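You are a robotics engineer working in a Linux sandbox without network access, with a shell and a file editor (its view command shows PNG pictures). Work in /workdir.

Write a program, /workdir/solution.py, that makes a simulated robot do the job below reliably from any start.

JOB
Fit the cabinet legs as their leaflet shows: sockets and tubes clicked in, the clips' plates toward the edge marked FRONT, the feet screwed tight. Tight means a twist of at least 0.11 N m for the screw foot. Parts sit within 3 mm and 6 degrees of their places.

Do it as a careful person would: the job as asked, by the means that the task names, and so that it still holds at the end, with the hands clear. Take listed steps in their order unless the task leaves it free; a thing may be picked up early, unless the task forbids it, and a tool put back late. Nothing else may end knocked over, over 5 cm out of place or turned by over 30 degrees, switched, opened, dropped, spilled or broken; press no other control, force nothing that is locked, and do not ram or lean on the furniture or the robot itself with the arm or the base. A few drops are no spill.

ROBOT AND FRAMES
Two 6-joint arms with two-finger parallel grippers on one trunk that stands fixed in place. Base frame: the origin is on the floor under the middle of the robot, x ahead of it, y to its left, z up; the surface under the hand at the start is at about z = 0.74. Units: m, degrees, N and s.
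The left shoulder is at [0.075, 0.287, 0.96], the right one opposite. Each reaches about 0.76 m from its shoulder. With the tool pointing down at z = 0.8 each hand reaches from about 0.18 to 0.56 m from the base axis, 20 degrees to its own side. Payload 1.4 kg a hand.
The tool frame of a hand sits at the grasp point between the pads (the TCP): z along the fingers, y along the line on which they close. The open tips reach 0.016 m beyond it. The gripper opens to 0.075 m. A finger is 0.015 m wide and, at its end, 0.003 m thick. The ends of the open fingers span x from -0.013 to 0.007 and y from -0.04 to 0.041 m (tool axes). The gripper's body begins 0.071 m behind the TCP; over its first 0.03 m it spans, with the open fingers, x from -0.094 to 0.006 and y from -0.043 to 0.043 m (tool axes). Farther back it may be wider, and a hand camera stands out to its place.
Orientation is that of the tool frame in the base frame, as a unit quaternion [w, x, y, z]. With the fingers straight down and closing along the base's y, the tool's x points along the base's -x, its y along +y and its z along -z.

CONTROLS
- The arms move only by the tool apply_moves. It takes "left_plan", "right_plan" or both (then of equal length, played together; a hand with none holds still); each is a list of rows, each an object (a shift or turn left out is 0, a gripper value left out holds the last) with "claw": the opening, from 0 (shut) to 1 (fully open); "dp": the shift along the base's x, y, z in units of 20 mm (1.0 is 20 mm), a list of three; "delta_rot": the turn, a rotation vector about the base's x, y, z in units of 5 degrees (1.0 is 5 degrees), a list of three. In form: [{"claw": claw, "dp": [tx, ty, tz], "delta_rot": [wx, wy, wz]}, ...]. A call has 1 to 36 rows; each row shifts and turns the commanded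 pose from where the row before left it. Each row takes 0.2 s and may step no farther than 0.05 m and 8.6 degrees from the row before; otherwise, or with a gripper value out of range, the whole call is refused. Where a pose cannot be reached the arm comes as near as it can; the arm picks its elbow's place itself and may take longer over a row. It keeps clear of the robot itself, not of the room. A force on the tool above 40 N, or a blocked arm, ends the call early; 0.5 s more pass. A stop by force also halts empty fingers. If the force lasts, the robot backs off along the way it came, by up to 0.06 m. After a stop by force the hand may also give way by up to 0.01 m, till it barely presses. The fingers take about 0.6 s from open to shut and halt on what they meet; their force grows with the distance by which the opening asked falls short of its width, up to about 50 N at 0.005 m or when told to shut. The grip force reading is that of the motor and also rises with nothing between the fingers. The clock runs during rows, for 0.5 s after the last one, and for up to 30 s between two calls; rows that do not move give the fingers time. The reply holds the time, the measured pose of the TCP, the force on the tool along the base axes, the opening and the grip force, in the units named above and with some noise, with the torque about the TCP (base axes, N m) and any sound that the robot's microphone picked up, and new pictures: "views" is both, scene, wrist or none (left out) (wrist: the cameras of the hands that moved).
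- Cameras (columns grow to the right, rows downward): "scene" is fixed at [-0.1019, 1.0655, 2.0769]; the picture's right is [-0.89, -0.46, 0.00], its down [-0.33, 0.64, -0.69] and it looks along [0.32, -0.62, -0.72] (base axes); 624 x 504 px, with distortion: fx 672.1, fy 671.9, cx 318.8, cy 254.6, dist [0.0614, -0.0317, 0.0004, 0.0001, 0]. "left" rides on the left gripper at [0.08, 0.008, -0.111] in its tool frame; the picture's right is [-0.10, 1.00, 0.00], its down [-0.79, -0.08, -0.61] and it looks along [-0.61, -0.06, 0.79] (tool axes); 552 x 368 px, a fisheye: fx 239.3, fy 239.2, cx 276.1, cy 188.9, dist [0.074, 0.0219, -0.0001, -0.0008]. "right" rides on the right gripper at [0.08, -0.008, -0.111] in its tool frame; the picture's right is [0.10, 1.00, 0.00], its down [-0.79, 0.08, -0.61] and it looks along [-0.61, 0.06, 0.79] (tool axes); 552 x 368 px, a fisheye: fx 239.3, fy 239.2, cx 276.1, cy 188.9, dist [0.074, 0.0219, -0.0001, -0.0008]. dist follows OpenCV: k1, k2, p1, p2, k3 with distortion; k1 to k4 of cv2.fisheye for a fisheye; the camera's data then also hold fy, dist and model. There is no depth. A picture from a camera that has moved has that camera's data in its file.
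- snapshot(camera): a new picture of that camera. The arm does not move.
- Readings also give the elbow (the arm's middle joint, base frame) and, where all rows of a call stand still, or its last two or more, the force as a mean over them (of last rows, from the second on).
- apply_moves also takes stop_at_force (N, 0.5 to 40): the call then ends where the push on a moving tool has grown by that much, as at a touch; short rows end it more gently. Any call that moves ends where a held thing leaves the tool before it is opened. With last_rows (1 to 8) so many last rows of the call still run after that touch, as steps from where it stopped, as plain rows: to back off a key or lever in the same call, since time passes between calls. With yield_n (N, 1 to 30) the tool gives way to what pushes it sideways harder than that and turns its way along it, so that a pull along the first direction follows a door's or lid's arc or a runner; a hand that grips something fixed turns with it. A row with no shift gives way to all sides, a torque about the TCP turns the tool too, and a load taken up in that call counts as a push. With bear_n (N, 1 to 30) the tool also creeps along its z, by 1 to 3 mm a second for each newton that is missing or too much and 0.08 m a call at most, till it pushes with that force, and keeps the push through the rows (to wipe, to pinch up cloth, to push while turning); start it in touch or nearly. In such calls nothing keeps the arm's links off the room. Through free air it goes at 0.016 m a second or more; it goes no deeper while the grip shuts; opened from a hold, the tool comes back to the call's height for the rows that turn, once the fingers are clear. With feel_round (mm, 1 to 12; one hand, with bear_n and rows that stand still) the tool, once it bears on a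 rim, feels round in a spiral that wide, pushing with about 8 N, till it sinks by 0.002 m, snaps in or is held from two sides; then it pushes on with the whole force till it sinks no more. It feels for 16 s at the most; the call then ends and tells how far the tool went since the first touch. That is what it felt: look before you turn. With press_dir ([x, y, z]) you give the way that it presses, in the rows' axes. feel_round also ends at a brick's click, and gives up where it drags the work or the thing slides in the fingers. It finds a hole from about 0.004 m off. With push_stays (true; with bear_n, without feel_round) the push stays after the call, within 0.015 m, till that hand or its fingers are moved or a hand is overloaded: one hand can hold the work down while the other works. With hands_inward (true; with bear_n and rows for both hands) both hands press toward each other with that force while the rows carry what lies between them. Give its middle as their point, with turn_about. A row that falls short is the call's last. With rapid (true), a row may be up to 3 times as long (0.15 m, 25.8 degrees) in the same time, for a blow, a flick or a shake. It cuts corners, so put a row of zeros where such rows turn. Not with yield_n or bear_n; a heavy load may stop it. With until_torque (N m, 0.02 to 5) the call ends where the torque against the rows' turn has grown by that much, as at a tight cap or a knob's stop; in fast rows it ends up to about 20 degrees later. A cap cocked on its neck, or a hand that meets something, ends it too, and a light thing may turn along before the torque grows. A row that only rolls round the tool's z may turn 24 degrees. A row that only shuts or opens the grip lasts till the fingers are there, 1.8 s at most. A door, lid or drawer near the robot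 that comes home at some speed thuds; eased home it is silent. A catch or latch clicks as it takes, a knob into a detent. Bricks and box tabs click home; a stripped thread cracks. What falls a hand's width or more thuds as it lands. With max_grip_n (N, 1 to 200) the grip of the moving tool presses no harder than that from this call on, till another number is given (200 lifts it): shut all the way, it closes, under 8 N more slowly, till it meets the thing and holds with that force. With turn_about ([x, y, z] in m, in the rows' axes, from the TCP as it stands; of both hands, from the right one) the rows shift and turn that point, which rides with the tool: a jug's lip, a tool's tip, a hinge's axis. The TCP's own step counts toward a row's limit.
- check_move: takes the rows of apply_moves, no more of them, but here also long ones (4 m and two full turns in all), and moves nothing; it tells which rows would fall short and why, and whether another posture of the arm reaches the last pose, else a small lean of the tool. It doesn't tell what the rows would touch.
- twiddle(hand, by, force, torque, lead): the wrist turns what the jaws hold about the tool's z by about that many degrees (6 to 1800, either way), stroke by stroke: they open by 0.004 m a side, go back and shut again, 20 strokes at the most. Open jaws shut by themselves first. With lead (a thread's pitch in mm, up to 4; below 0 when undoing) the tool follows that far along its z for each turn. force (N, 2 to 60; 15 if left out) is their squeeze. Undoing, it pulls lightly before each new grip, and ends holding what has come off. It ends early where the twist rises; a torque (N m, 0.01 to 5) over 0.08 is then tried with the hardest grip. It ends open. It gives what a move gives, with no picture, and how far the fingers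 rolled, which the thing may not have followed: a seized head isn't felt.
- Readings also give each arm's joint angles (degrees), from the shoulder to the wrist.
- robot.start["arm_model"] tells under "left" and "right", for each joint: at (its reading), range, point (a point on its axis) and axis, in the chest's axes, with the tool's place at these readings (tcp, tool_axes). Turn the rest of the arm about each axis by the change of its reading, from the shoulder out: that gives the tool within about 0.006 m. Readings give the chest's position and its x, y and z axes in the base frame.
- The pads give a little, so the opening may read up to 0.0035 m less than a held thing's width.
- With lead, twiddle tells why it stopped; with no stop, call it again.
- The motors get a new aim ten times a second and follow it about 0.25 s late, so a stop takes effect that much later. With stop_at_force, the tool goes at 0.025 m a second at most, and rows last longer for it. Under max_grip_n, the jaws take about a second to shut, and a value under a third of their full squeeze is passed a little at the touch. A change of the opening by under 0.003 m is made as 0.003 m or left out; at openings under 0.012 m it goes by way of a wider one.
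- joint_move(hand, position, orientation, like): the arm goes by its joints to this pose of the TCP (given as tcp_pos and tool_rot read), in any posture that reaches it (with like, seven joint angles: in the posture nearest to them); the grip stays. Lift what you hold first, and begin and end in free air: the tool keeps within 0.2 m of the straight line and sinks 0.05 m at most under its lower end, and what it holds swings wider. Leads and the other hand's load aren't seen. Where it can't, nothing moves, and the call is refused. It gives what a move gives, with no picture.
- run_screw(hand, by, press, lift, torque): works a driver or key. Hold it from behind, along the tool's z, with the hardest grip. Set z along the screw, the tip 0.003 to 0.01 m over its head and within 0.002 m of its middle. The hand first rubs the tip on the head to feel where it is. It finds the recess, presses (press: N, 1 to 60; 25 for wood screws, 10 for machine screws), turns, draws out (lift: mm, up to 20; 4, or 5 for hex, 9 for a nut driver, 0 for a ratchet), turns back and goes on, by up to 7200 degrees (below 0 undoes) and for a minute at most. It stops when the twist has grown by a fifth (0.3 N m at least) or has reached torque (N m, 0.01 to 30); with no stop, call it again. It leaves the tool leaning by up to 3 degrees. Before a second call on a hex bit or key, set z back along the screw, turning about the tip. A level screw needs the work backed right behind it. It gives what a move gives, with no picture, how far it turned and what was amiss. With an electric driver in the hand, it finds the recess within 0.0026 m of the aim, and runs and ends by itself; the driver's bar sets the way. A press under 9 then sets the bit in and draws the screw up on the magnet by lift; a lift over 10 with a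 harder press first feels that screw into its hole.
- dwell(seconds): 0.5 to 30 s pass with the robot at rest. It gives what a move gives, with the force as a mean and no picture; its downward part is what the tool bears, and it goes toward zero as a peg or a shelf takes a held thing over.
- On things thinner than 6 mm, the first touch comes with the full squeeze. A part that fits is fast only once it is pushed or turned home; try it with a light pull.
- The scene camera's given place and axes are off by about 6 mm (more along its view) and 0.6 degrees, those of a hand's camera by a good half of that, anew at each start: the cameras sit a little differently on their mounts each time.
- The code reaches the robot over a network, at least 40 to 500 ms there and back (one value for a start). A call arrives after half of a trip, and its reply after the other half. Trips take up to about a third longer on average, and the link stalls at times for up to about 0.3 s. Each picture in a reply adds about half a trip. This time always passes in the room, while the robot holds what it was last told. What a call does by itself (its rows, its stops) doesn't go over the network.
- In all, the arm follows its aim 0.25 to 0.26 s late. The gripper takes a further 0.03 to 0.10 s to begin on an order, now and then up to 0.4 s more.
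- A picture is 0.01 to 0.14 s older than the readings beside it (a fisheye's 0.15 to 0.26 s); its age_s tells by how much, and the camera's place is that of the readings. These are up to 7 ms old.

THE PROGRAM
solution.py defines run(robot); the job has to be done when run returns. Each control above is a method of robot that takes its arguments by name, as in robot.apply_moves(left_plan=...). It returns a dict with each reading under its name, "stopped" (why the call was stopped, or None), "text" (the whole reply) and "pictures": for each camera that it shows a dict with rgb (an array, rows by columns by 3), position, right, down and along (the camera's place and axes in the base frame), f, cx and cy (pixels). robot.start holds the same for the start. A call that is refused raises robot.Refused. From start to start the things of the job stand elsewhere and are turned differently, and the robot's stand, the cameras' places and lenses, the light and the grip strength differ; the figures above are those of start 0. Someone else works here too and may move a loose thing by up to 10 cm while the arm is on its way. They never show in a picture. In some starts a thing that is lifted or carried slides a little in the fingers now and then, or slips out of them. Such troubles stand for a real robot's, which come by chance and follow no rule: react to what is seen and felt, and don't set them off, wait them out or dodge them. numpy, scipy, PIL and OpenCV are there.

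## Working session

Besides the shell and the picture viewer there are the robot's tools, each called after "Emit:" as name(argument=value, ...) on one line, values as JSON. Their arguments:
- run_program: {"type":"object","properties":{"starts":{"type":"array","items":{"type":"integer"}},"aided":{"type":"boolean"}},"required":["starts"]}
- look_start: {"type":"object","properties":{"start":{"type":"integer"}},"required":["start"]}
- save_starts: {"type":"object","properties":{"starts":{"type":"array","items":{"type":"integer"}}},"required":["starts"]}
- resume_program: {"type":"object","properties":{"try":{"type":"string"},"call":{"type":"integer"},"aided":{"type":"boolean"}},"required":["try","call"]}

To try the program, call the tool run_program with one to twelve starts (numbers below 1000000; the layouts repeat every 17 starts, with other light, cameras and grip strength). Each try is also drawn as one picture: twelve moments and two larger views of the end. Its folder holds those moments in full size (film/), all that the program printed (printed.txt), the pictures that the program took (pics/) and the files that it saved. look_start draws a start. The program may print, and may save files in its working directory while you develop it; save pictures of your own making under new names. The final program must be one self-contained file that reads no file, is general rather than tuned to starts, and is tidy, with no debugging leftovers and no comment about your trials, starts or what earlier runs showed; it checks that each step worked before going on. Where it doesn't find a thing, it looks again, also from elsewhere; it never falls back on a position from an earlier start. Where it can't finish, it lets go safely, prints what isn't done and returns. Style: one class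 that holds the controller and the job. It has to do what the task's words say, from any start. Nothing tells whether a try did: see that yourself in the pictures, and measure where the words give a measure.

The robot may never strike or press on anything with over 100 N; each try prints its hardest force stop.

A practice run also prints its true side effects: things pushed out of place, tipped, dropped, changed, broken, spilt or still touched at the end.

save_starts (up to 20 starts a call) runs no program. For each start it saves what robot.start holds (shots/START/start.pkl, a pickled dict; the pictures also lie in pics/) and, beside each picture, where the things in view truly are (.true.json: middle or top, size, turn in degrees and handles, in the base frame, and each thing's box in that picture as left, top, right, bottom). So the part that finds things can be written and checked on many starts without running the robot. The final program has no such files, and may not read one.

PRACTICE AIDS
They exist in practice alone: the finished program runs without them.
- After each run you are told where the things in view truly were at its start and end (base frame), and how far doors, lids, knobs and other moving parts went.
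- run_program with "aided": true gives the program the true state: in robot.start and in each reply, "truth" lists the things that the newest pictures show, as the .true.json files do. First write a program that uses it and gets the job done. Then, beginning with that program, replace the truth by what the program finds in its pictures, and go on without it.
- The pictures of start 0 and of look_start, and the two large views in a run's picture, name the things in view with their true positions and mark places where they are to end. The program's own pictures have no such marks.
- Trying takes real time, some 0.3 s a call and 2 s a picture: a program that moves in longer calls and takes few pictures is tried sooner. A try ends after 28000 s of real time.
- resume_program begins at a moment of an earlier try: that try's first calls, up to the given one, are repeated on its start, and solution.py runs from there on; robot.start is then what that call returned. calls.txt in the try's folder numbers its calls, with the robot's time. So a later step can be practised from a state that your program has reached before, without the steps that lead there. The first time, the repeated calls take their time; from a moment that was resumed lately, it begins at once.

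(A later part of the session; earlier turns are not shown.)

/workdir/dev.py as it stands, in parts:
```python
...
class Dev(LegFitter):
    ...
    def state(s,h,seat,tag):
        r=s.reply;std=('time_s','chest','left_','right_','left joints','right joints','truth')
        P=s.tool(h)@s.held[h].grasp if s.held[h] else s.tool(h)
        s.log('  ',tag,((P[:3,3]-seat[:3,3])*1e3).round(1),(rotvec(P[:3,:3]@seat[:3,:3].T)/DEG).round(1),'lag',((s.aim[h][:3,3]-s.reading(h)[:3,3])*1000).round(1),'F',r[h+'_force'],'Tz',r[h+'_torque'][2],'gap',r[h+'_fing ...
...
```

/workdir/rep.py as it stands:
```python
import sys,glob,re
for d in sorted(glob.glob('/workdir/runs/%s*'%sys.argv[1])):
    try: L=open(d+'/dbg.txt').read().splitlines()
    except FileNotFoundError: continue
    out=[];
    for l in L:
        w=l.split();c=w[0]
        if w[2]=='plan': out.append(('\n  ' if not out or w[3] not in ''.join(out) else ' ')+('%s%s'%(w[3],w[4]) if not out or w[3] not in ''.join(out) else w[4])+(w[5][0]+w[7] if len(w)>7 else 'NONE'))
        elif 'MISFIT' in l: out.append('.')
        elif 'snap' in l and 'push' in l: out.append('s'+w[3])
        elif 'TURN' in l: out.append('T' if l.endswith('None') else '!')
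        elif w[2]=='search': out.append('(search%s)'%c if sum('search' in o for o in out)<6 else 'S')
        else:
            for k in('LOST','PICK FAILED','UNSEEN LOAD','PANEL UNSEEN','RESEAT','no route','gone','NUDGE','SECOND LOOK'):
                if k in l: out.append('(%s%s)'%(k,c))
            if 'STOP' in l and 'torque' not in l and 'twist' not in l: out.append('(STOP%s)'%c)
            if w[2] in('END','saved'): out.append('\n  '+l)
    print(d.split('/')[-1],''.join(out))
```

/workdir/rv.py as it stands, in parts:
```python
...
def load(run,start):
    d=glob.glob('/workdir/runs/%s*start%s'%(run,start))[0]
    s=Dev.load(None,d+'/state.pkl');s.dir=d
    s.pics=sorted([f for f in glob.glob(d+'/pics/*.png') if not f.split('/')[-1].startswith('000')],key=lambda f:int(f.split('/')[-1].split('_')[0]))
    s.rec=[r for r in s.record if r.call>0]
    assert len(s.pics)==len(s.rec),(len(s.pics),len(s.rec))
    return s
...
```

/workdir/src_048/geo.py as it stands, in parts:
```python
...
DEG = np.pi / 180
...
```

```bash
cd /workdir; cat runs/048_start93/dbg.txt | cut -c1-220; python3 rep.py 048 | cut -c1-600
```

```text
#55 141s no route right [ 0.3459 -0.3595  0.8979]
#55 141s no route right [ 0.3655 -0.0175  0.9136]
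#55 141s no route right [ 0.3791 -0.3823  0.9222]
#55 141s no route right [ 0.3746 -0.3473  0.9306]
#55 141s no route right [0.3753 0.007  0.9223]
#55 141s no route right [ 0.3205 -0.3744  0.9089]
#55 141s no route right [0.2602 0.0488 0.9091]
#55 141s no route right [ 0.3592 -0.3335  0.9379]
#55 141s no route right [ 0.4117 -0.3526  0.9378]
#55 141s no route right [ 0.3916 -0.3504  0.9531]
#55 141s no route right [ 0.3971 -0.3513  0.9496]
#55 141s no route right [ 0.318  -0.3941  0.9332]
#55 141s no route right [ 0.3913 -0.0534  0.9502]
#55 141s no route right [ 0.2797 -0.3648  0.9019]
#55 141s no route right [ 0.282  -0.2982  0.8949]
#55 141s no route right [ 0.3622 -0.3545  0.9696]
#55 141s no route right [ 0.3939 -0.0068  0.892 ]
#55 141s no route right [ 0.3496 -0.2894  0.948 ]
#55 141s no route right [0.2731 0.0395 0.9658]
#55 141s no route right [ 0.2788 -0.0592  0.8957]
#55 141s no route right [ 0.2362 -0.0235  0.9105]
#55 141s no route right [ 0.4031 -0.319   0.9467]
#55 141s no route right [ 0.3898 -0.3831  0.9897]
#55 141s no route right [ 0.3056 -0.0084  0.9475]
#55 141s no route right [ 0.4066 -0.3483  0.9161]
#55 141s no route right [ 0.2545 -0.1575  0.9088]
#55 141s no route right [ 0.2524 -0.0603  0.9105]
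#55 141s no route right [0.2523 0.0072 0.9341]
#55 141s no route right [ 0.3947 -0.0807  0.928 ]
#55 141s no route right [ 0.3604 -0.2728  0.935 ]
#55 141s no route right [ 0.2656 -0.0295  0.8896]
#55 141s no route right [ 0.2392 -0.3122  0.8907]
#55 141s no route right [ 0.2309 -0.3444  0.9423]
#55 141s no route right [ 0.2333 -0.2724  0.904 ]
#55 141s no route right [ 0.2965 -0.2865  0.9275]
#55 141s no route right [ 0.275  -0.103   0.9268]
#55 141s no route right [ 0.3474 -0.2803  0.9151]
#55 141s no route right [ 0.4606 -0.1819  0.9119]
#55 141s no route right [ 0.3839 -0.3134  0.9986]
#55 141s no route right [ 0.2485 -0.1684  0.9354]
#55 141s no route right [ 0.2097 -0.0391  0.9558]
#55 141s no route right [ 0.3727 -0.2552  0.9309]
#55 141s no route right [ 0.3378 -0.2769  0.9035]
#55 141s no route right [ 0.4522 -0.2557  0.9131]
#55 141s no route right [ 0.2782 -0.3108  0.9955]
#55 141s no route right [ 0.3082 -0.2809  0.9618]
#55 141s no route right [ 0.3898 -0.0424  0.9401]
#55 141s no route right [ 0.4316 -0.3227  0.9506]
#55 141s no route right [0.3184 0.003  0.8911]
#55 141s no route right [ 0.3172 -0.2048  0.9268]
#55 141s no route right [ 0.3912 -0.0401  0.9009]
#55 141s no route right [ 0.3259 -0.2088  0.8895]
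#55 141s no route right [ 0.2341 -0.3862  0.9757]
#55 141s no route right [ 0.4119 -0.2992  0.9675]
#55 141s no route right [0.2646 0.0051 0.9314]
#55 141s no route right [ 0.3483 -0.3535  0.9736]
#55 141s no route right [ 0.3671 -0.193   0.9055]
#55 141s no route right [ 0.3129 -0.2905  0.9846]
#55 141s no route right [ 0.3189 -0.3446  0.9535]
#55 141s no route right [ 0.3768 -0.1736  0.9147]
#55 141s no route right [ 0.3889 -0.3174  0.9602]
#55 141s no route right [ 0.309  -0.0149  0.8915]
#55 141s no route right [0.3883 0.013  0.9482]
#55 141s no route right [ 0.416  -0.0749  0.9775]
#55 141s no route right [ 0.4182 -0.2693  0.9273]
#55 141s no route right [ 0.4493 -0.348   0.9861]
#55 141s no route right [ 0.2969 -0.2704  0.9929]
#55 141s no route right [ 0.4113 -0.2316  0.9516]
#55 141s no route right [ 0.3387 -0.3203  0.9594]
#55 141s no route right [ 0.2015 -0.0089  0.9003]
#55 141s no route right [ 0.3065 -0.3715  0.9182]
#55 141s no route right [ 0.4293 -0.192   0.9187]
#55 141s no route right [ 0.3964 -0.1871  0.9307]
#55 141s no route right [ 0.3814 -0.2479  0.9506]
#55 141s no route right [ 0.313  -0.2519  0.9442]
#55 141s no route right [ 0.4827 -0.2832  0.9225]
#55 141s no route right [ 0.4205 -0.3095  0.9988]
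#55 141s no route right [ 0.305  -0.2163  0.9629]
#55 141s no route right [ 0.4406 -0.1085  0.9132]
#55 141s no route right [ 0.4333 -0.2958  0.9509]
#55 141s no route right [ 0.3747 -0.2226  0.8896]
#55 141s no route right [ 0.3642 -0.3221  0.9937]
#55 141s no route right [ 0.3927 -0.2383  0.9325]
#55 141s no route right [ 0.4423 -0.3043  0.9703]
#55 141s no route right [ 0.4333 -0.2354  0.9129]
#55 141s no route right [ 0.3424 -0.2644  0.8956]
#55 141s no route right [ 0.3588 -0.2861  0.898 ]
#55 141s no route right [ 0.4385 -0.2038  0.9336]
#55 141s no route right [ 0.3793 -0.2488  0.9101]
#55 141s no route right [ 0.3293 -0.2912  0.9556]
#55 141s no route right [ 0.3929 -0.3049  0.9028]
#55 141s no route right [0.3662 0.0194 0.8911]
#55 141s no route right [ 0.3769 -0.2808  0.9644]
#55 141s no route right [ 0.2963 -0.1846  0.9054]
#55 141s no route right [ 0.3577 -0.2657  0.904 ]
#55 141s no route right [ 0.4437 -0.2496  0.898 ]
#55 141s no route right [ 0.3492 -0.0404  0.9654]
#55 141s no route right [ 0.4246 -0.2319  0.9742]
#55 141s no route right [ 0.3419 -0.3534  0.9941]
#55 141s no route right [ 0.3071 -0.0219  0.9165]
#55 141s no route right [ 0.3613 -0.2604  0.9527]
#55 141s no route right [ 0.3197 -0.3398  0.925 ]
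#55 141s no route right [ 0.3825 -0.2998  0.8953]
#55 141s no route right [ 0.3778 -0.0637  0.9437]
#55 141s no route right [ 0.3727 -0.1269  0.9124]
#55 141s no route right [ 0.4285 -0.1992  0.9476]
#55 141s no route right [ 0.4219 -0.2815  0.9586]
#55 141s no route right [ 0.1977 -0.1187  0.9573]
#55 141s no route right [ 0.4024 -0.4215  0.9996]
#55 141s no route right [ 0.4117 -0.3889  0.9322]
#55 141s no route right [ 0.4457 -0.2705  0.9151]
#55 141s no route right [ 0.2915 -0.2158  0.9281]
#55 141s no route right [ 0.2616 -0.2094  0.9064]
#55 141s no route right [ 0.419  -0.3228  0.9468]
#55 141s no route right [ 0.3034 -0.4018  0.9622]
#55 141s no route right [ 0.4599 -0.3112  0.9688]
#55 141s no route right [0.3183 0.012  0.9573]
#55 141s no route right [ 0.3285 -0.0287  0.9964]
#55 141s no route right [ 0.4305 -0.2943  0.9552]
#55 141s no route right [ 0.4146 -0.3535  0.9544]
#55 141s no route right [ 0.3731 -0.099   0.9926]
#55 141s no route right [ 0.3725 -0.3521  0.8981]
#55 141s no route right [ 0.3179 -0.3569  0.953 ]
#55 141s no route right [0.2434 0.0268 0.9365]
#55 141s no route right [ 0.3184 -0.2995  0.9611]
#55 141s no route right [ 0.4034 -0.072   0.8987]
#55 141s no route right [ 0.3499 -0.2255  0.8901]
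#55 141s no route right [ 0.3247 -0.3009  0.9179]
#55 141s no route right [ 0.2503 -0.0428  0.9896]
#55 141s no route right [ 0.4679 -0.0688  0.91  ]
#55 141s no route right [ 0.4522 -0.3285  0.9424]
#55 141s no route right [ 0.3279 -0.1739  0.8903]
#55 141s no route right [ 0.2791 -0.3315  0.9782]
#55 141s no route right [ 0.3147 -0.1607  0.8991]
#55 141s no route right [ 0.361  -0.3342  0.9842]
#55 141s no route right [ 0.2838 -0.0655  0.9095]
#55 141s no route right [ 0.3224 -0.3151  0.9229]
#55 141s no route right [ 0.3335 -0.3097  0.9647]
#55 141s no route right [ 0.2758 -0.2519  0.9358]
#55 141s no route right [0.4578 0.0017 0.9075]
#55 141s no route right [ 0.3442 -0.311   0.9653]
#55 141s no route right [ 0.2103 -0.1852  0.9684]
#55 141s no route right [ 0.2136 -0.2745  0.9982]
#55 141s no route right [ 0.2851 -0.2797  0.9343]
#55 141s no route right [ 0.3694 -0.3308  0.9716]
#55 141s no route right [ 0.4315 -0.1959  0.9323]
#55 141s no route right [ 0.2838 -0.1821  0.92  ]
#55 141s no route right [ 0.4303 -0.3069  0.9833]
#55 141s no route right [ 0.3984 -0.334   0.9691]
#55 141s no route right [ 0.2585 -0.1275  0.8904]
#55 141s no route right [ 0.3033 -0.1703  0.9306]
#55 141s no route right [ 0.4012 -0.2059  0.9099]
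#55 141s no route right [ 0.3432 -0.3147  0.9926]
#55 141s no route right [ 0.3282 -0.0375  1.001 ]
#55 141s no route right [ 0.3156 -0.1366  0.9332]
#55 141s no route right [ 0.2644 -0.2044  0.9707]
#55 141s no route right [ 0.4061 -0.2404  0.8909]
#55 141s no route right [ 0.3328 -0.1209  0.928 ]
#55 141s no route right [ 0.439  -0.2583  0.9564]
#55 141s no route right [ 0.3244 -0.1482  0.926 ]
#55 141s no route right [ 0.4101 -0.1071  0.9582]
#55 141s no route right [ 0.3355 -0.188   0.9306]
#55 141s no route right [ 0.344  -0.0343  0.9548]
#55 141s no route right [ 0.3785 -0.2349  0.9594]
#55 141s no route right [ 0.2163 -0.3027  0.9253]
#55 141s no route right [ 0.364  -0.2116  0.9203]
#55 141s no route right [ 0.3074 -0.0812  0.8883]
#55 141s no route right [ 0.2447 -0.2592  0.95  ]
#55 141s no route right [ 0.2654 -0.203   1.0076]
#55 141s no route right [ 0.3714 -0.2873  1.0025]
#55 141s no route right [ 0.2541 -0.3082  0.9098]
#55 141s no route right [ 0.2985 -0.231   0.9298]
#55 141s no route right [ 0.3216 -0.2327  0.9689]
#55 141s no route right [ 0.2655 -0.1663  0.9718]
#55 141s no route right [ 0.4491 -0.0735  0.9147]
#55 141s no route right [ 0.2913 -0.2635  0.9016]
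#55 141s no route right [ 0.2368 -0.3769  0.969 ]
#55 141s no route right [ 0.3154 -0.1523  0.9363]
#55 141s no route right [0.2898 0.0296 0.9126]
#55 141s no route right [ 0.3214 -0.2715  0.9646]
#55 141s no route right [ 0.3103 -0.0704  0.9248]
#55 141s no route right [ 0.426  -0.1199  0.9707]
#55 141s no route right [ 0.2697 -0.2959  0.964 ]
#55 141s no route right [ 0.3715 -0.0443  0.9201]
#55 141s no route right [ 0.3745 -0.2424  0.9435]
#55 141s no route right [ 0.3212 -0.2611  0.9967]
#55 141s no route right [ 0.3994 -0.191   1.0155]
#55 141s no route right [ 0.4069 -0.1761  0.9524]
#55 141s no route right [ 0.4375 -0.2637  0.9374]
#55 141s no route right [ 0.318  -0.2911  0.9998]
#55 141s no route right [ 0.254  -0.0947  0.9726]
#55 141s no route right [ 0.3533 -0.1129  0.9262]
#55 141s no route right [ 0.3026 -0.121   0.9206]
#55 141s no route right [ 0.2856 -0.1269  0.9878]
#55 141s no route right [ 0.4528 -0.2118  0.9999]
#55 141s no route right [ 0.4534 -0.161   0.9649]
#55 141s no route right [ 0.3463 -0.2382  0.9474]
#55 141s no route right [ 0.2548 -0.3876  0.967 ]
#55 141s no route right [ 0.3952 -0.0349  0.9652]
#55 141s no route right [ 0.4385 -0.2597  0.9657]
#55 141s no route right [ 0.445  -0.054   0.8947]
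#55 141s no route right [ 0.4121 -0.2443  0.9822]
#55 141s no route right [ 0.3096 -0.2697  0.9093]
#55 141s no route right [ 0.2961 -0.3178  0.9862]
#55 141s no route right [ 0.417  -0.2977  0.9768]
#55 141s no route right [ 0.3843 -0.2531  0.8884]
#55 141s no route right [ 0.4361 -0.0982  0.9542]
#55 141s no route right [ 0.2858 -0.0616  0.8958]
#55 141s no route right [ 0.3876 -0.2507  0.9453]
#55 141s no route right [ 0.335  -0.0754  0.9563]
#55 141s no route right [ 0.2505 -0.0595  0.9713]
#55 141s no route right [ 0.351  -0.0632  0.8911]
#55 141s no route right [ 0.2761 -0.0502  0.912 ]
#55 141s no route right [ 0.3579 -0.0106  0.9315]
#55 141s no route right [0.2728 0.0034 0.9393]
#55 141s no route right [ 0.4154 -0.0161  0.9036]
#55 141s no route right [ 0.3218 -0.2742  0.9846]
#55 141s no route right [ 0.2987 -0.2207  0.9655]
#55 141s no route right [ 0.3811 -0.0763  0.9553]
#55 141s no route right [ 0.3172 -0.0477  0.9785]
#55 141s no route right [ 0.3652 -0.0809  0.9613]
#55 141s no route right [ 0.3255 -0.1041  0.9822]
#55 141s no route right [ 0.4696 -0.2697  0.9439]
#55 141s no route right [ 0.361  -0.1472  0.9339]
#55 141s no route right [0.3024 0.0176 0.9663]
#55 141s no route right [ 0.4812 -0.2541  0.9486]
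#55 141s no route right [ 0.4145 -0.3527  0.8965]
#55 141s no route right [0.3047 0.0149 0.9036]
#55 141s no route right [ 0.2069 -0.0482  0.9174]
#55 141s no route right [ 0.3191 -0.1367  1.0068]
#55 141s no route right [ 0.3069 -0.1493  0.9863]
#55 141s no route right [ 0.3231 -0.1414  0.9714]
#55 141s no route right [ 0.4274 -0.058   0.9403]
#55 141s no route right [ 0.3216 -0.2467  0.9156]
#55 141s no route right [ 0.3168 -0.0859  0.9103]
#55 141s no route right [ 0.3356 -0.3758  0.9988]
#55 141s no route right [ 0.267  -0.2691  0.8887]
#55 141s no route right [ 0.3196 -0.2448  0.9094]
#55 141s no route right [ 0.4288 -0.1138  0.9659]
#55 141s no route right [ 0.4312 -0.0751  0.9544]
#55 141s no route right [ 0.2994 -0.1611  1.0132]
#55 141s no route right [ 0.2671 -0.151   1.0014]
#55 141s no route right [ 0.3864 -0.0863  0.9841]
#55 141s no route right [ 0.3346 -0.0576  0.9071]
#55 141s no route right [ 0.3845 -0.1186  0.97  ]
#55 141s no route right [ 0.2845 -0.2441  0.9007]
#55 141s no route right [ 0.2329 -0.0822  0.9297]
#55 141s no route right [ 0.2497 -0.112   0.9557]
#55 141s no route right [ 0.3677 -0.2238  0.9673]
#55 141s no route right [ 0.2482 -0.1319  0.9187]
#55 141s no route right [ 0.4717 -0.1106  0.9904]
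#55 141s no route right [ 0.2533 -0.3205  0.9675]
#55 141s no route right [ 0.3277 -0.1264  1.0052]
#55 141s no route right [0.2874 0.0207 0.9323]
#55 141s no route right [ 0.2205 -0.1541  0.9576]
#55 141s no route right [ 0.3627 -0.035   0.8885]
#55 141s no route right [ 0.4145 -0.2087  0.9485]
#55 141s no route right [0.2917 0.0064 0.9471]
#55 141s no route right [ 0.3834 -0.3579  0.8916]
#55 141s no route right [ 0.2675 -0.1856  1.0214]
#55 141s no route right [ 0.2791 -0.0222  0.9167]
#55 141s no route right [ 0.3383 -0.0748  0.9438]
#55 141s no route right [ 0.3811 -0.06    0.9255]
#55 141s no route right [ 0.3102 -0.0935  0.9524]
#55 141s no route right [ 0.3179 -0.0054  0.9032]
#55 141s no route right [ 0.3751 -0.0465  0.9833]
#55 141s no route right [0.3423 0.0173 0.9257]
#55 141s no route right [ 0.2759 -0.0961  0.9315]
#55 141s no route right [ 0.235  -0.0292  0.9664]
#55 141s no route right [ 0.3553 -0.2038  0.999 ]
#55 141s no route right [ 0.3555 -0.055   0.9103]
#55 141s no route right [ 0.389  -0.0336  0.9317]
#55 141s no route right [ 0.4365 -0.3566  0.986 ]
#55 141s no route right [0.3443 0.045  0.9859]
#55 141s no route right [ 0.382  -0.2508  1.0206]
#55 141s no route right [ 0.2459 -0.0846  0.9717]
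#55 141s no route right [ 0.3991 -0.3805  0.8984]
#55 141s no route right [ 0.4456 -0.0243  0.9452]
#55 141s no route right [ 0.2769 -0.1974  0.9303]
#55 141s no route right [ 0.3579 -0.0186  0.9194]
#55 141s no route right [ 0.4601 -0.079   0.9273]
#55 141s no route right [ 0.2758 -0.3344  0.9559]
#55 141s no route right [ 0.3133 -0.2832  0.9592]
#55 141s no route right [0.3391 0.0082 0.9703]
#55 141s no route right [ 0.2225 -0.0942  0.9824]
#55 141s no route right [ 0.2901 -0.1102  1.0076]
#55 141s no route right [ 0.2808 -0.2789  1.0171]
#55 141s no route right [ 0.4008 -0.0051  0.956 ]
#55 141s no route right [ 0.2071 -0.0489  0.9213]
#55 141s no route right [ 0.4269 -0.4053  0.9842]
#55 141s no route right [ 0.2807 -0.089   0.9801]
#55 141s no route right [ 0.2864 -0.0587  1.0145]
#55 141s no route right [ 0.2347 -0.0405  0.9683]
#55 141s no route right [ 0.1581 -0.1156  0.9952]
#55 141s no route right [ 0.2504 -0.0625  0.9578]
#55 141s no route right [ 0.3587 -0.0413  0.9503]
#55 141s no route right [ 0.3488 -0.0311  0.9323]
#55 141s no route right [ 0.4095 -0.1099  1.001 ]
#55 141s no route right [ 0.25 -0.45  1.  ]
#57 179s END {'socket': [1, 0, 3, 2], 'tube': [1, 0, 3, 2], 'clip': [1, 0], 'foot': [1, 0, 3, 2]}
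#57 179s saved state cpu 49 real 180
048_start90 
  socket3r30.s12 2r30...s18 1r30..s12 0l30...s12
  tube3l-0 3r10.s12 2l60 2r10.s18 1l60 1r10..s12 0r-60 0r10.s18
  clip1r-10..(RESEAT#439).. 0l-10..
  foot3r10.TTTTTT!! 2r10.TTTTTTTTTTT!! 1r10.TTTTTT!! 0r10.TTTTTT!!
  #920 2199s END {'socket': [], 'tube': [], 'clip': [], 'foot': []}
  #920 2199s saved state cpu 164 real 1922
048_start91 
  socket3r30...s12 2l30(PICK FAILED#136)(search#150) 2l30.s12 1r30.s12 0l30.s18
  tube3r30..s18 2l10.s18 1l30..s18 0l60 0r10(STOP#349)(LOST#349)(search#363) 0l10.s18
  clip1l-0 1r10.. 0l-10..
  foot3r10.TTTTTT!! 2r-10 2l10.TTTTTT!! 1r-0.TTTTTT!! 0r60 0r10.TTTTTT!!
  #934 1920s END {'socket': [], 'tube': [], 'clip': [], 'foot': []}
  #934 1920s saved state cpu 176 real 1703
048_start92 
  socket2l30.s18 3r30..s12 0r30....(RESEAT#192).s12 1l-0 1r30..s18
  tube2l20...s12 3r30.s18 0l10.s24 1l-50 1r10.s12
  clip0l10.. 1r20..
  foot2r30.TTTTTTTTTTTTTTT!! 3r10.TTTTTTTTT!! 0r10.TTTTTT!! 1r40(SECOND LOOK#840)(search#853) 1r-50 1r10.TTTTTT!!
  #991 2051s END {'socket': [], 'tube': [], 'clip': [], 'foot': []}
  #991 2051s saved state cpu 160 real 1788
048_start93 (no route#55)(no route#55)(no route#55)(no route#55)(no route#55)(no route#55)(no route#55)(no route#55)(no route#55)(no route#55)(no route#55)(no route#55)(no route#55)(no route#55)(no route#55)(no route#55)(no route#55)(no route#55)(no route#55)(no route#55)(no route#55)(no route#55)(no route#55)(no route#55)(no route#55)(no route#55)(no route#55)(no route#55)(no route#55)(no route#55)(no route#55)(no route#55)(no route#55)(no route#55)(no route#55)(no route#55)(no route#55)(no route#55)(no route#55)(no route#55)(no route#55)(no route#55)(no route#55)(no route#55)(no route#55)(no
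  #57 179s END {'socket': [1, 0, 3, 2], 'tube': [1, 0, 3, 2], 'clip': [1, 0], 'foot': [1, 0, 3, 2]}
  #57 179s saved state cpu 49 real 180
048_start94 
  socket2r30....s12 3l30 3r30.s12 0l40..s12 1r50 1r30.s12
  tube2r30.s12 3l20 3r20.s18 0l10.s18 1l30(PICK FAILED#365)(search#379) 1l30 1r10.s18
  clip0l10.. 1r10..
  foot2r40.TTTTTTTTTTTTTTTTTTTT!! 3r20.TTTTTTTTTTTTT!! 0r10.TTTTTTTTT!! 1r10.TTTTTT!!
  #1100 2212s END {'socket': [], 'tube': [], 'clip': [], 'foot': []}
  #1100 2212s saved state cpu 153 real 1914
048_start95 
  socket2r30..s18 3r30..s18 0r30...(RESEAT#200).s18 1l30 1r30.s18
  tube2r10.s18 3r10..s18 0l10.s18 1l30 1r10...s18
  clip0r10.. 1l30 1r10..
  foot2r10..TTTTTTT!! 3r10.TTTTTT!! 0r10.TTTTTT!! 1r30.TTTTTT!!
  #974 1892s END {'socket': [], 'tube': [], 'clip': [], 'foot': []}
  #974 1892s saved state cpu 149 real 1739
048_start96 
  socket1l30.s12 0r30.s12 3r30.s18 2l50(SECOND LOOK#158)(search#171) 2l50 2r30...(RESEAT#237).s18
  tube1l20.s18 0l-0 0r10.s18 3l90 3l50 3r10..s18 2l90 2r-40(SECOND LOOK#418)(search#432) 2l60 2r10..s12
  clip1l-10... 0l-0 0r10..
  foot1r30.TTTTTTTTTTT!! 0r10.TTTTTT!! 3r10...TTTTTT!! 2r10..TTTTTT!!
  #1085 2406s END {'socket': [], 'tube': [], 'clip': [], 'foot': []}
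  #1085 2406s saved state cpu 192 real 2066
```

```bash
cd /workdir && cat src/c2_sight.py; cat src/colour.py
```

```text
from src.model import *


class LegFitter:

    # ------------------------------------------------------------ pictures and calibration

    def look(self, hand, picture=None):
        """Takes a picture with a hand's camera."""
        if picture is None:
            picture = self.call("snapshot", camera=hand)["pictures"][hand]
        axes = Rotation.from_matrix(np.array([picture["right"], picture["down"], picture["along"]]).T)
        camera = frame(picture["position"], axes.as_matrix())
        self.mounts[hand].append(inverse(self.reading(hand)) @ camera)
        self.lens[hand] = {key: picture[key] for key in ("model", "f", "fy", "cx", "cy", "dist")}
        self.lens[hand]["size"] = picture["rgb"].shape
        read = frame(self.reading(hand)[:3, 3], (camera @ inverse(self.given_mount(hand)))[:3, :3])
        view = SimpleNamespace(hand=hand, rgb=picture["rgb"], lens=self.lens[hand], q=backward(hand, read),
                               play=self.play[hand], gap=self.gap(hand), seen=None)
        self.place_view(view)
        if self.white:
            self.develop(view)
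        else:
            self.views.append(view)
        self.looked(view)  # DBG
        return view

    def given_mount(self, hand):
        mounts = np.array(self.mounts[hand])
        return frame(mounts[:, :3, 3].mean(0), Rotation.from_matrix(mounts[:, :3, :3]).mean().as_matrix())

    def mount(self, hand):
        """The camera's true pose in the tool frame."""
        return self.given_mount(hand) @ twist(self.errors[hand][54:])

    def place_view(self, view):
        view.tool = true_tool(view.hand, view.q, view.play, self.errors[view.hand])
        view.pose = view.tool @ self.mount(view.hand)

    def develop(self, view):
        """Works out a picture's colours, and where the robot hides the table in it."""
        view.edges, view.masks = colour_maps(view.rgb, self.white[view.hand])
        rows, columns = view.rgb.shape[:2]
        ways = rays(view.lens, np.stack(np.meshgrid(np.arange(1, columns, 3), np.arange(1, rows, 3)), -1))
        stand = np.isfinite(first_hit(ROBOT_STAND, view.pose[:3, 3], ways @ view.pose[:3, :3].T))
        stand = cv2.resize(cv2.dilate(stand.astype(np.float32), np.ones((5, 5))), (columns, rows))
        view.blind = (stand + hand_mask(view.lens, self.mount(view.hand), view.gap) > 0.5).astype(np.uint8)

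    def colours_at(self, views, points):
        """The colours that the pictures show at the points, where the gripper does not hide them."""
        colours = [np.zeros((0, 3))]
        for view in views:
            pixels = project(view.lens, apply(inverse(view.pose), points))
            hidden = sample(hand_mask(view.lens, self.mount(view.hand), view.gap), pixels)
            colours.append(sample(view.rgb, pixels)[hidden < 0.5])
        return np.vstack(colours)

    def balance_colours(self):
        """Takes the panel's top for white."""
        points = apply(self.panel, 0.02 * np.mgrid[-4:5, -3:4, :1].reshape(3, -1).T)
        self.white = {hand: np.median(self.colours_at(self.sightings(hand), points), axis=0) for hand in HANDS}
        for view in self.views:
            self.develop(view)

    def look_around(self, hand, points, count, earlier=(), lowest=0.86):
        """Yields pictures that show the points from ways that the earlier ones did not."""
        number = 2500
        tools = tool_pose(points[self.random.integers(len(points), size=number)],
                          self.random.uniform(-2.6, 2.6, number), self.random.uniform(-0.35, 0.65, number))
        tools = tools @ shift(self.random.uniform(-0.06, 0.03, number), self.random.normal(0, 0.07, number),
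                              -self.random.uniform(0.11, 0.27, number))
        tools = tools[(self.reach(hand, tools) > 7 * DEG) & (tools[:, 2, 3] > lowest)][:400]
        tools = tools[self.clearance(hand, tools, OPEN) > 0.02]
        cameras = np.concatenate([tools @ self.mount(hand)] + [view.pose[None] for view in earlier])
        local = apply(inverse(cameras), points)
        hidden = sample(hand_mask(self.lens[hand], self.mount(hand), OPEN), project(self.lens[hand], local))
        ways = unit(cameras[:, None, :3, 3] - points)
        hidden += [first_hit(ROBOT_STAND, eye, points - eye) < 1 for eye in cameras[:, :3, 3]]
        worth = ((hidden < 0.5) * np.minimum(1, 0.3 / np.linalg.norm(local, axis=-1)) ** 2
                 * np.clip(4 * (ways[..., 2] - 0.35), 0, 1))
        novelty, untried = np.ones(worth.shape), list(range(len(tools)))

        def count_in(i):
            novelty[:] *= 1 - 0.9 * worth[i] * np.exp(-((ways - ways[i]) ** 2).sum(-1) / 0.25)

        for i in range(len(tools), len(cameras)):
            count_in(i)
        while count and untried:
            best = untried.pop(np.argmax((worth * novelty).sum(1)[untried]))
            if self.travel(hand, tools[best]):
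                count_in(best)
                count -= 1
                yield self.look(hand)

    def spots_on_panel(self, view):
        """The dark spots of a picture, and where they would lie at the height of the panel's top."""
        spots = dark_spots(view.rgb)
        ways = rays(view.lens, spots) @ view.pose[:3, :3].T
        spots, ways = spots[ways[:, 2] < -0.15], ways[ways[:, 2] < -0.15]
        return spots, view.pose[:3, 3] + ways * (PANEL_TOP - view.pose[2, 3]) / ways[:, 2:]

    def sight_holes(self, view, panel, groups):
        """Works out the camera's pose over the panel from at least so many of its groups of four holes."""
        camera, (spots, flat) = inverse(panel) @ view.pose, self.spots_on_panel(view)
        flat = apply(inverse(panel), flat)[:, :2]
        holes, pixels = [], []
        for leg, middle in enumerate(LEGS):
            near = np.flatnonzero(np.linalg.norm(flat - middle, axis=1) < 0.055)[:12]
            for four in map(list, itertools.combinations(near, 4)):
                square = flat[four] - flat[four].mean(0)
                order = 2 * (square[:, 0] > 0) + (square[:, 1] > 0)
                if len(set(order)) == 4 and np.abs(square - PEGS[order]).max() < 0.0055:
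                    holes += list(4 * leg + order)
                    pixels += list(spots[four])
                    break
        if len(holes) < 4 * groups:
            return False

        def residuals(x):
            return (project(view.lens, apply(inverse(camera @ twist(x)), HOLES[holes])) - pixels).reshape(len(x), -1)

        x, information = gauss_newton(residuals, np.zeros(6), 8)
        if not np.sqrt(np.mean(residuals(x[None]) ** 2)) < 0.35:
            return False
        view.seen, view.doubt = camera @ twist(x), np.linalg.inv(information) * 0.15 ** 2
        view.holes = holes, np.array(pixels)  # DBG
        return True

    def panel_guesses(self, view):
        """Poses of the panel, but for half a turn, that would explain three groups of spots in a picture."""
        flat = self.spots_on_panel(view)[1]
        groups = np.unique(np.linalg.norm(flat[:, None] - flat, axis=-1) < 0.05, axis=0)
        for corner, long, short in itertools.permutations([flat[g].mean(0) for g in groups if g.sum() == 4], 3):
            sides = np.linalg.norm([long - corner, short - corner], axis=1) / (2 * LEGS[3])
            if np.abs(sides - 1).max() < 0.25:
                yield frame((long + short) / 2) @ turn(z=np.arctan2(*(long - corner)[1::-1]))

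    def sightings(self, hand):
        return [view for view in self.views if view.hand == hand and view.seen is not None]

    def find_panel(self):
        ground = MAP[30:90:6, 90:200:6].reshape(-1, 3)
        searches = [self.look_around(hand, ground, 4) for hand in HANDS * 3]
        for view in itertools.chain(list(self.views), *searches):
            if any(self.sight_holes(view, guess, 3) for guess in self.panel_guesses(view)):
                found = view.pose @ inverse(view.seen)
                self.panel = shift(*found[:2, 3], PANEL_TOP) @ turn(z=heading(found))
                self.fit_errors()
                self.set_heights(np.where(MAP[..., 0] > self.panel[0, 3] + 0.2, 1.05, 0.85))
                return True
        return False

    def calibrate(self, hand):
        """Takes pictures of the holes from many postures, to which the arm's errors are fitted."""
        for view in self.look_around(hand, apply(self.panel, HOLES), 24):
            guesses = [guess @ turn(z=np.pi * round((heading(self.panel) - heading(guess)) / np.pi))
                       for guess in self.panel_guesses(view)]
            if any(self.sight_holes(view, guess, 2) for guess in guesses + [self.panel]):
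                self.fit_errors()
            if len(self.sightings(hand)) >= 11:
                break
        return len(self.sightings(hand)) >= 5

    def face_front(self):
        """Turns the panel's frame so that the blue label lies at its front edge; tells whether that is plain."""
        blue = []
        for side in (self.panel, self.panel @ turn(z=np.pi)):
            seen = self.colours_at(self.views, apply(side, LABEL))
            blue.append(np.median((seen[:, 2] - seen[:, 0]) / (seen[:, 2] + seen[:, 0] + 1)) if len(seen) else np.nan)
        self.log("blue", blue)  # DBG
        if blue[1] > blue[0]:
            self.panel = self.panel @ turn(z=np.pi)
            for view in self.sightings("left") + self.sightings("right"):  # DBG
                view.seen = turn(z=np.pi) @ view.seen  # DBG
        return abs(blue[0] - blue[1]) > 0.08

    def fit_errors(self):
        sightings = {}
        for hand in HANDS:
            views = self.sightings(hand)
            if views:
                q, mount = np.array([view.q for view in views]), self.given_mount(hand)
                shaken = forward(hand, q[:, None] + np.diag([0.05, 0.04, 0.04, 0.07, 0.08, 0.12]) * DEG)
                shake = untwist(inverse(forward(hand, q) @ mount)[:, None] @ shaken @ mount)
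                doubt = (np.array([view.doubt for view in views]) + np.swapaxes(shake, 1, 2) @ shake
                         + np.diag([0.0002] * 3 + [0.03 * DEG] * 3) ** 2)
                sightings[hand] = (q, np.array([view.play for view in views]), gravity_torques(hand, q), mount,
                                   np.array([view.seen for view in views]), np.linalg.inv(np.linalg.cholesky(doubt)))

        def panel(x):
            return self.panel @ shift(0.01 * x[..., 120], 0.01 * x[..., 121]) @ turn(z=0.02 * x[..., 122])

        def errors(x, hand):
            return ERROR_MEAN + ERROR_SPREAD * (x[..., :60] if hand == "left" else x[..., 60:120])

        def residuals(x):
            terms = [x[:, :120], 0.01 * x[:, 120:]]
            for hand, (q, play, torques, mount, seen, weight) in sightings.items():
                e = errors(x, hand)[:, None]
                cameras = true_tool(hand, q, play, e, torques) @ mount @ twist(e[..., 54:])
                misses = untwist(inverse(cameras) @ panel(x)[:, None] @ seen)
                terms.append((weight @ misses[..., None]).reshape(len(x), -1))
            return np.hstack(terms)

        start = np.concatenate([(self.errors[hand] - ERROR_MEAN) / ERROR_SPREAD for hand in HANDS] + [np.zeros(3)])
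        x, _ = gauss_newton(residuals, start, 4)
        self.calibrated = np.sqrt(np.mean(residuals(x[None])[0, 123:] ** 2)), np.linalg.norm(x[:120])  # DBG
        self.errors, self.panel = {hand: errors(x, hand) for hand in HANDS}, panel(x)
        for view in self.views:
            self.place_view(view)

    def survey(self, hand):
        """Takes pictures of the table on a hand's side of the panel."""
        side = 1 if hand == "left" else -1
        ground = MAP[18:125:7, ::7].reshape(-1, 3)
        across = side * (ground[:, 1] - self.panel[1, 3])
        ground = ground[(across > 0.12) & (across < 0.5)]
        return list(self.look_around(hand, ground, 9, self.views))
from src.model import *


# ---------------------------------------------------------------- colours

def colour_maps(rgb, white):
    """For each colour of thing, an image that rises across its outline, and one that says where it is."""
    rgb = rgb.astype(np.float32) / white.astype(np.float32)
    red, green, blue = np.moveaxis(rgb, -1, 0)
    light, greenness = rgb.mean(2), cv2.GaussianBlur(green - (red + blue) / 2, (0, 0), 0.8)
    table = (greenness > 0.06 * light) & (greenness < 0.14 * light) & (light > 0.25)
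    gain = 0.6 / np.percentile(light[table], 60) if table.sum() > 4000 else 1.0
    light, greenness, redness, warmth = (np.float32(gain) * a for a in (light, greenness, red - green, red - blue))
    edges = {"light": light, "grey": light + 3 * greenness + 1.5 * np.maximum(redness - 0.05, 0),
             "orange": 0.6 - redness, "wood": 0.6 - warmth, "white": 1.2 - light + 5 * greenness}
    light, greenness, redness, warmth, grey = (
        cv2.GaussianBlur(a, (0, 0), 0.8) for a in (light, greenness, redness, warmth, edges["grey"]))
    level = light + 0.05
    masks = {"grey": (0.56 - grey) / 0.14, "orange": (redness / level - 0.25) / 0.2,
             "wood": np.minimum(warmth / level - 0.18, 0.3 - redness / level) / 0.08,
             "white": np.minimum((light - 0.4) / 0.1, (0.065 - greenness / level) / 0.02),
             "green": np.minimum((light - 0.15) / 0.1, (greenness / level - 0.045) / 0.02)}
    return edges, (255 * np.clip(np.stack([masks[colour] for colour in COLOURS], -1), 0, 1)).astype(np.uint8)
```

View /workdir/runs/048_start93/film.png

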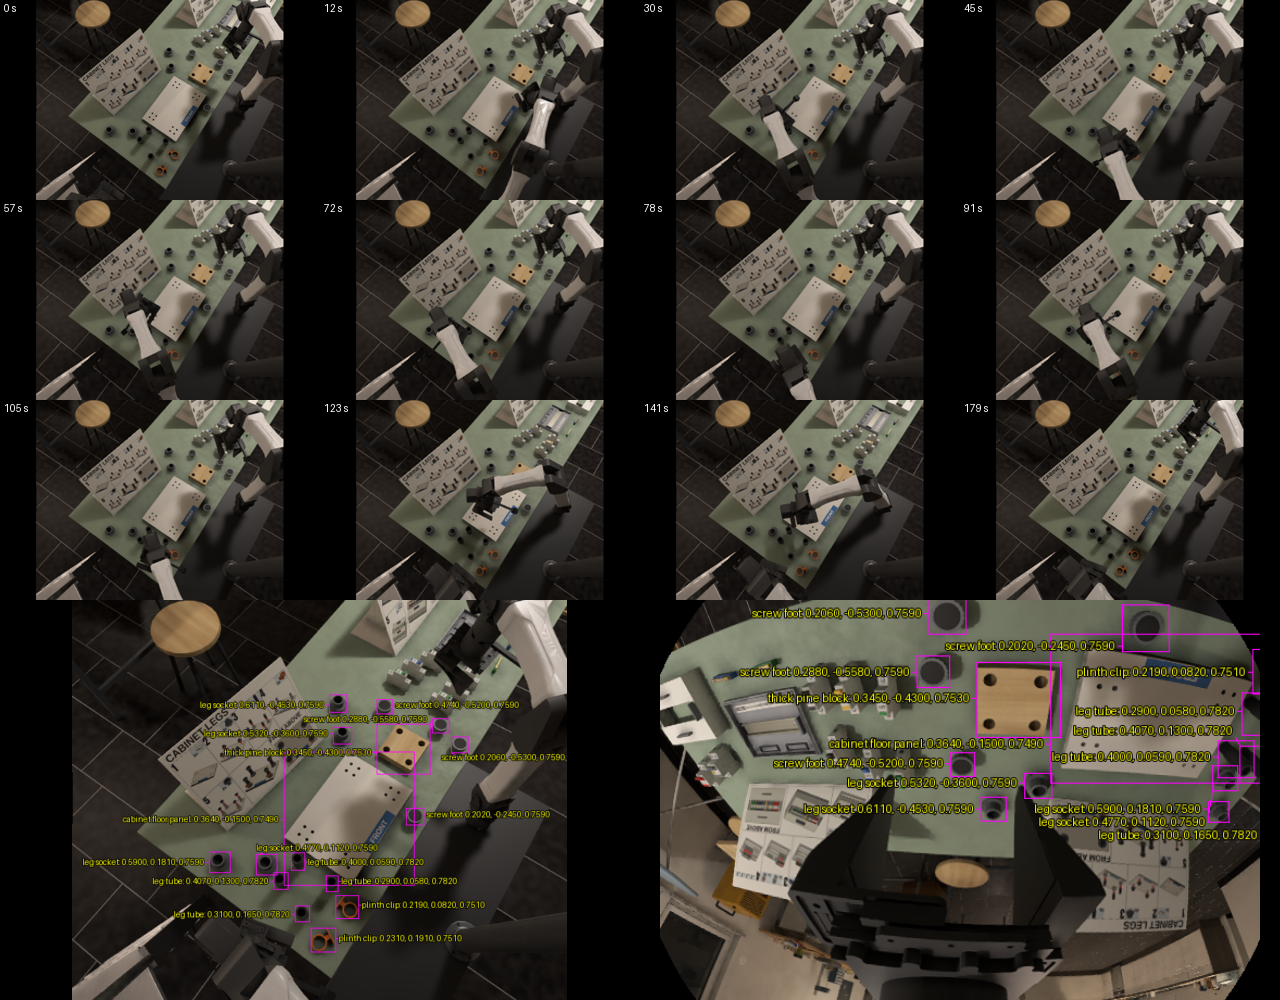

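```bash
cd /workdir && sed -n 1,250p src/geo.py | sed -n 95,250p; tail -8 runs/048_start93/calls.txt | cut -c1-300; cat > st30.py <<'E'
from rv import *
s=Dev.load(None,'runs/048_start93/state.pkl')
for m in s.moves[-5:]:
    print(m[0],m[1],'joints',(m[2]/DEG).round(1),'aim',(m[3]/DEG).round(1),'cmd last',(m[4][-1]/DEG).round(1),'after',(m[6]/DEG).round(1),m[7],m[8])
E
python3 st30.py
```

```text
def blend(a, b, f):
    f = np.asarray(f, float)[..., None]
    return frame(a[:3, 3] + f * (b[:3, 3] - a[:3, 3]),
                 rotation(f * rotvec(b[:3, :3] @ a[:3, :3].T)) @ a[:3, :3])


def gauss_newton(residuals, x, steps=5):
    """Least squares on a function that takes a batch of parameter vectors."""
    for _ in range(steps):
        r = residuals(np.vstack([x, x + 1e-5 * np.eye(len(x))]))
        jacobian = (r[1:] - r[0]).T / 1e-5
        x = x - np.linalg.solve(jacobian.T @ jacobian + 1e-9 * np.eye(len(x)), jacobian.T @ r[0])
    return x, jacobian.T @ jacobian


# ---------------------------------------------------------------- the arms

FINGERS_DOWN = turn(y=np.pi)
ARM_BASE = {"left": np.array([0.06, 0.3, 0.96]), "right": np.array([0.06, -0.3, 0.96])}
LINKS = np.array([[0, 0, 0], [0.02, 0, 0], [0, 0, 0.264], [0.245, 0, 0.06], [0, 0, -0.0739], [0, 0, 0]])
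JOINT_AXES = np.array([[0, 0, 1.0], [0, 1, 0], [0, 1, 0], [0, 1, 0], [-1, 0, 0], [0, 0, -1]])
JOINT_ZERO = np.array([0, 0, 90, 90, 90, 0]) * DEG
JOINT_LOW = np.array([-140, -88, 33, -88, 25, -118]) * DEG
JOINT_HIGH = np.array([140, 118, 175, 88, 155, 118]) * DEG
WRIST_TO_TCP = np.array([0.044, 0, 0.1664])

# An arm's errors, as mean and spread: joint zeros, play, sag per N m, shift and lean of each link,
# and the seat of the camera.
ERROR_MEAN = np.concatenate([
    np.zeros(6), np.array([-0.07, -0.06, -0.01, -0.09, -0.13, -0.26]) * DEG,
    np.array([0, 0.05, 0, 0.4, 0.8, 0]) * DEG, [0, 0, -0.0025], np.zeros(15), [0, -0.76 * DEG, 0], np.zeros(21)])
ERROR_SPREAD = np.concatenate([
    np.array([1.6, 0.3, 0.3, 2.5, 2.0, 2.5]) * DEG, np.array([0.04, 0.02, 0.02, 0.06, 0.04, 0.18]) * DEG,
    np.array([0.001, 0.02, 0.03, 0.15, 0.45, 0.01]) * DEG, [0.002, 0.002, 0.0025], [0.0005] * 15,
    [0.3 * DEG] * 3, [0.15 * DEG] * 15, [0.0025, 0.0025, 0.0045], [0.25 * DEG] * 3])


def link_frames(hand, q, errors=None):
    """The frames of the six links and of the tool for joint angles q."""
    t, frames = frame(ARM_BASE[hand]), []
    for j in range(6):
        link = frame(LINKS[j], rotation((q[..., j, None] - JOINT_ZERO[j]) * JOINT_AXES[j]))
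        if errors is not None:
            t = t @ frame(errors[..., 18 + 3 * j:21 + 3 * j], rotation(errors[..., 36 + 3 * j:39 + 3 * j]))
        t = t @ link
        frames.append(t)
    return frames + [t @ FINGERS_DOWN @ frame(WRIST_TO_TCP)]


def forward(hand, q):
    return link_frames(hand, q)[-1]


def backward(hand, t):
    """Joint angles that reach tool poses t with the elbow up; NaN where they are too far."""
    wrist = t[..., :3, 3] - t[..., :3, :3] @ WRIST_TO_TCP - ARM_BASE[hand]
    q1 = np.arctan2(wrist[..., 1], wrist[..., 0])
    m = rotation(-q1[..., None] * UP) @ t[..., :3, :3] @ FINGERS_DOWN[:3, :3]
    pitch = np.arctan2(m[..., 0, 2], m[..., 2, 2])
    out = np.hypot(wrist[..., 0], wrist[..., 1]) - LINKS[1, 0] - LINKS[4, 2] * np.sin(pitch)
    up = wrist[..., 2] - LINKS[4, 2] * np.cos(pitch)
    upper, fore = LINKS[2, 2], np.linalg.norm(LINKS[3])
    cosine = (out ** 2 + up ** 2 - upper ** 2 - fore ** 2) / (2 * upper * fore)
    bend = np.arccos(np.where(np.abs(cosine) <= 1, cosine, np.nan))
    q2 = np.arctan2(out, up) - np.arctan2(fore * np.sin(bend), upper + fore * np.cos(bend))
    q3 = bend + np.arctan2(LINKS[3, 2], LINKS[3, 0])
    return np.stack([q1, q2, q3, pitch + np.pi - q2 - q3, np.pi / 2 + np.arcsin(np.clip(m[..., 1, 2], -1, 1)),
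                     -np.arctan2(m[..., 1, 0], m[..., 1, 1])], -1)


def joint_margin(q):
    """How far the nearest joint is from its end; negative where there is no solution."""
    return np.nan_to_num(np.minimum(q - JOINT_LOW, JOINT_HIGH - q).min(-1), nan=-1.0)


def gravity_torques(hand, q):
    frames = link_frames(hand, q)
    at = [f[..., :3, 3] for f in frames]
    masses = [(1, 1.5, (at[1] + at[2]) / 2), (2, 1.0, (at[2] + at[3]) / 2), (3, 0.9, at[4]),
              (5, 0.8, (frames[6] @ [-0.035, 0, -0.1, 1])[..., :3])]
    torques = np.zeros(q.shape)
    for link, mass, place in masses:
        for j in range(1, link + 1):
            axis = frames[j][..., :3, :3] @ JOINT_AXES[j]
            torques[..., j] += (axis * np.cross(place - at[j], -9.81 * mass * UP)).sum(-1)
    return torques


def true_tool(hand, q, play, errors, torques=None):
    """Where the tool truly is when the motors read q."""
    torques = gravity_torques(hand, q) if torques is None else torques
    q = q + errors[..., :6] + errors[..., 6:12] * play + errors[..., 12:18] * torques
    return link_frames(hand, q, errors)[-1]


# ---------------------------------------------------------------- cameras

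def project(lens, x):
    """Pixels of points given in the camera's frame."""
    k = lens["dist"]
    if lens["model"] == "fisheye":
        r = np.hypot(x[..., 0], x[..., 1]) + 1e-12
        a = np.arctan2(r, x[..., 2])
        s = a * a
        scale = a * (1 + s * (k[0] + s * (k[1] + s * (k[2] + s * k[3])))) / r
    else:
        depth = np.maximum(x[..., 2], 1e-3)
        s = np.minimum((x[..., 0] ** 2 + x[..., 1] ** 2) / depth ** 2, 1.0)
        scale = (1 + s * (k[0] + s * (k[1] + s * k[4]))) / depth
    return np.stack([lens["f"] * x[..., 0] * scale + lens["cx"] - 0.5,
                     lens["fy"] * x[..., 1] * scale + lens["cy"] - 0.5], -1)


def rays(lens, uv):
    """Unit directions, in the camera's frame, of pixels."""
    k = lens["dist"]
    x, y = (uv[..., 0] + 0.5 - lens["cx"]) / lens["f"], (uv[..., 1] + 0.5 - lens["cy"]) / lens["fy"]
    seen = np.hypot(x, y) + 1e-12
    terms = (k[0], k[1], k[2], k[3]) if lens["model"] == "fisheye" else (k[0], k[1], k[4], 0.0)
    a = np.linspace(0, 1.6 if lens["model"] == "fisheye" else 1.0, 800)
    a = np.interp(seen, a * (1 + sum(c * a ** (2 * i + 2) for i, c in enumerate(terms))), a)
    if lens["model"] != "fisheye":
        a = np.arctan(a)
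    return np.stack([x / seen * np.sin(a), y / seen * np.sin(a), np.cos(a)], -1)


def sample(image, uv):
    """Bilinear values of an image at pixels of any shape."""
    flat = uv.reshape(-1, 2).astype(np.float32)
    count = len(flat)
    flat = np.resize(flat, (count // 1000 + 1, 1000, 2))
    values = cv2.remap(image, flat, None, cv2.INTER_LINEAR, borderMode=cv2.BORDER_REPLICATE)
    return values.reshape((-1,) + image.shape[2:])[:count].reshape(uv.shape[:-1] + image.shape[2:])


def dark_spots(rgb):
    """Middles of small dark spots on a pale ground."""
    grey = cv2.GaussianBlur(rgb.astype(np.float32).mean(2), (0, 0), 0.6)
    ground = cv2.morphologyEx(grey, cv2.MORPH_CLOSE, cv2.getStructuringElement(cv2.MORPH_ELLIPSE, (33, 33)))
    _, labels, stats, _ = cv2.connectedComponentsWithStats((grey < 0.62 * ground).astype(np.uint8))
    square, cross = np.ones((3, 3), np.uint8), cv2.getStructuringElement(cv2.MORPH_CROSS, (3, 3))
    spots = []
    for i, (x, y, w, h, area) in enumerate(stats):
        if not (5 <= area <= 700 and area > 0.5 * w * h and max(w, h) <= 3 * min(w, h)
                and 4 <= x <= grey.shape[1] - w - 4 and 4 <= y <= grey.shape[0] - h - 4):
            continue
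        box = np.s_[y - 4:y + h + 4, x - 4:x + w + 4]
        spot = cv2.dilate(cv2.dilate((labels[box] == i).astype(np.uint8), square), cross)
        around = grey[box][cv2.dilate(spot, square) > spot]
        level = np.median(around)
        weight = np.clip((0.85 * level - grey[box]) / (0.3 * level), 0, 1) * spot
        if level > 35 and around.min() > 0.7 * level and weight.sum() > 1:
            rows, columns = np.mgrid[box]
            spots.append([(weight * columns).sum() / weight.sum(), (weight * rows).sum() / weight.sum()])
    return np.array(spots).reshape(-1, 2)
50 127.8 s snapshot
51 132.9 s apply_moves
52 133.0 s snapshot
53 138.9 s apply_moves
54 139.0 s snapshot
55 141.2 s apply_moves
56 173.2 s apply_moves
57 179.2 s apply_moves
50 right joints [ 17.   27.2  90.8  60.4  95.4 -88.2] aim [ 17.   27.4  90.6  60.4  95.8 -88.6] cmd last [ 15.3  -2.5 124.9  41.3  94.9  10. ] after [ 15.2  -2.2 124.6  42.   95.3   9.3] None ['look_around', 'travel', 'swing', 'steer']
52 right joints [ 15.2  -2.2 124.6  42.   95.3   9.3] aim [ 15.3  -2.5 124.9  41.4  94.9   9.9] cmd last [ 46.2  32.3  78.8  67.6  96.1 -94.9] after [ 46.2  32.1  78.7  67.4  95.7 -94.4] None ['look_around', 'travel', 'swing', 'steer']
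54 left joints [ -3.3 -12.7 110.4  81.   89.8   2.2] aim [ -3.6 -12.8 110.5  81.3  90.    2.3] cmd last [ -3.9  -6.  102.9  82.6  87.6 -17.8] after [ -4.   -6.  102.8  82.2  88.1 -17.3] None ['travel', 'park', 'swing', 'steer']
55 right joints [ 46.2  32.2  78.5  67.5  95.7 -94.4] aim [ 46.2  32.3  78.7  67.7  96.1 -94.9] cmd last [ 41.3  24.   76.2  73.7  94.9 -99.8] after [ 41.4  24.3  76.4  73.2  94.8 -99.8] None ['leave', 'rise', 'glide', 'steer']
56 right joints [ 41.4  24.3  76.4  73.2  94.8 -99.8] aim [ 41.3  24.   76.2  73.7  95.  -99.9] cmd last [-45.8   1.6  77.8  90.5  93.  -28.6] after [-37.9   2.8  78.4  87.3  92.  -33.1] None ['leave', 'park', 'swing', 'steer']
```

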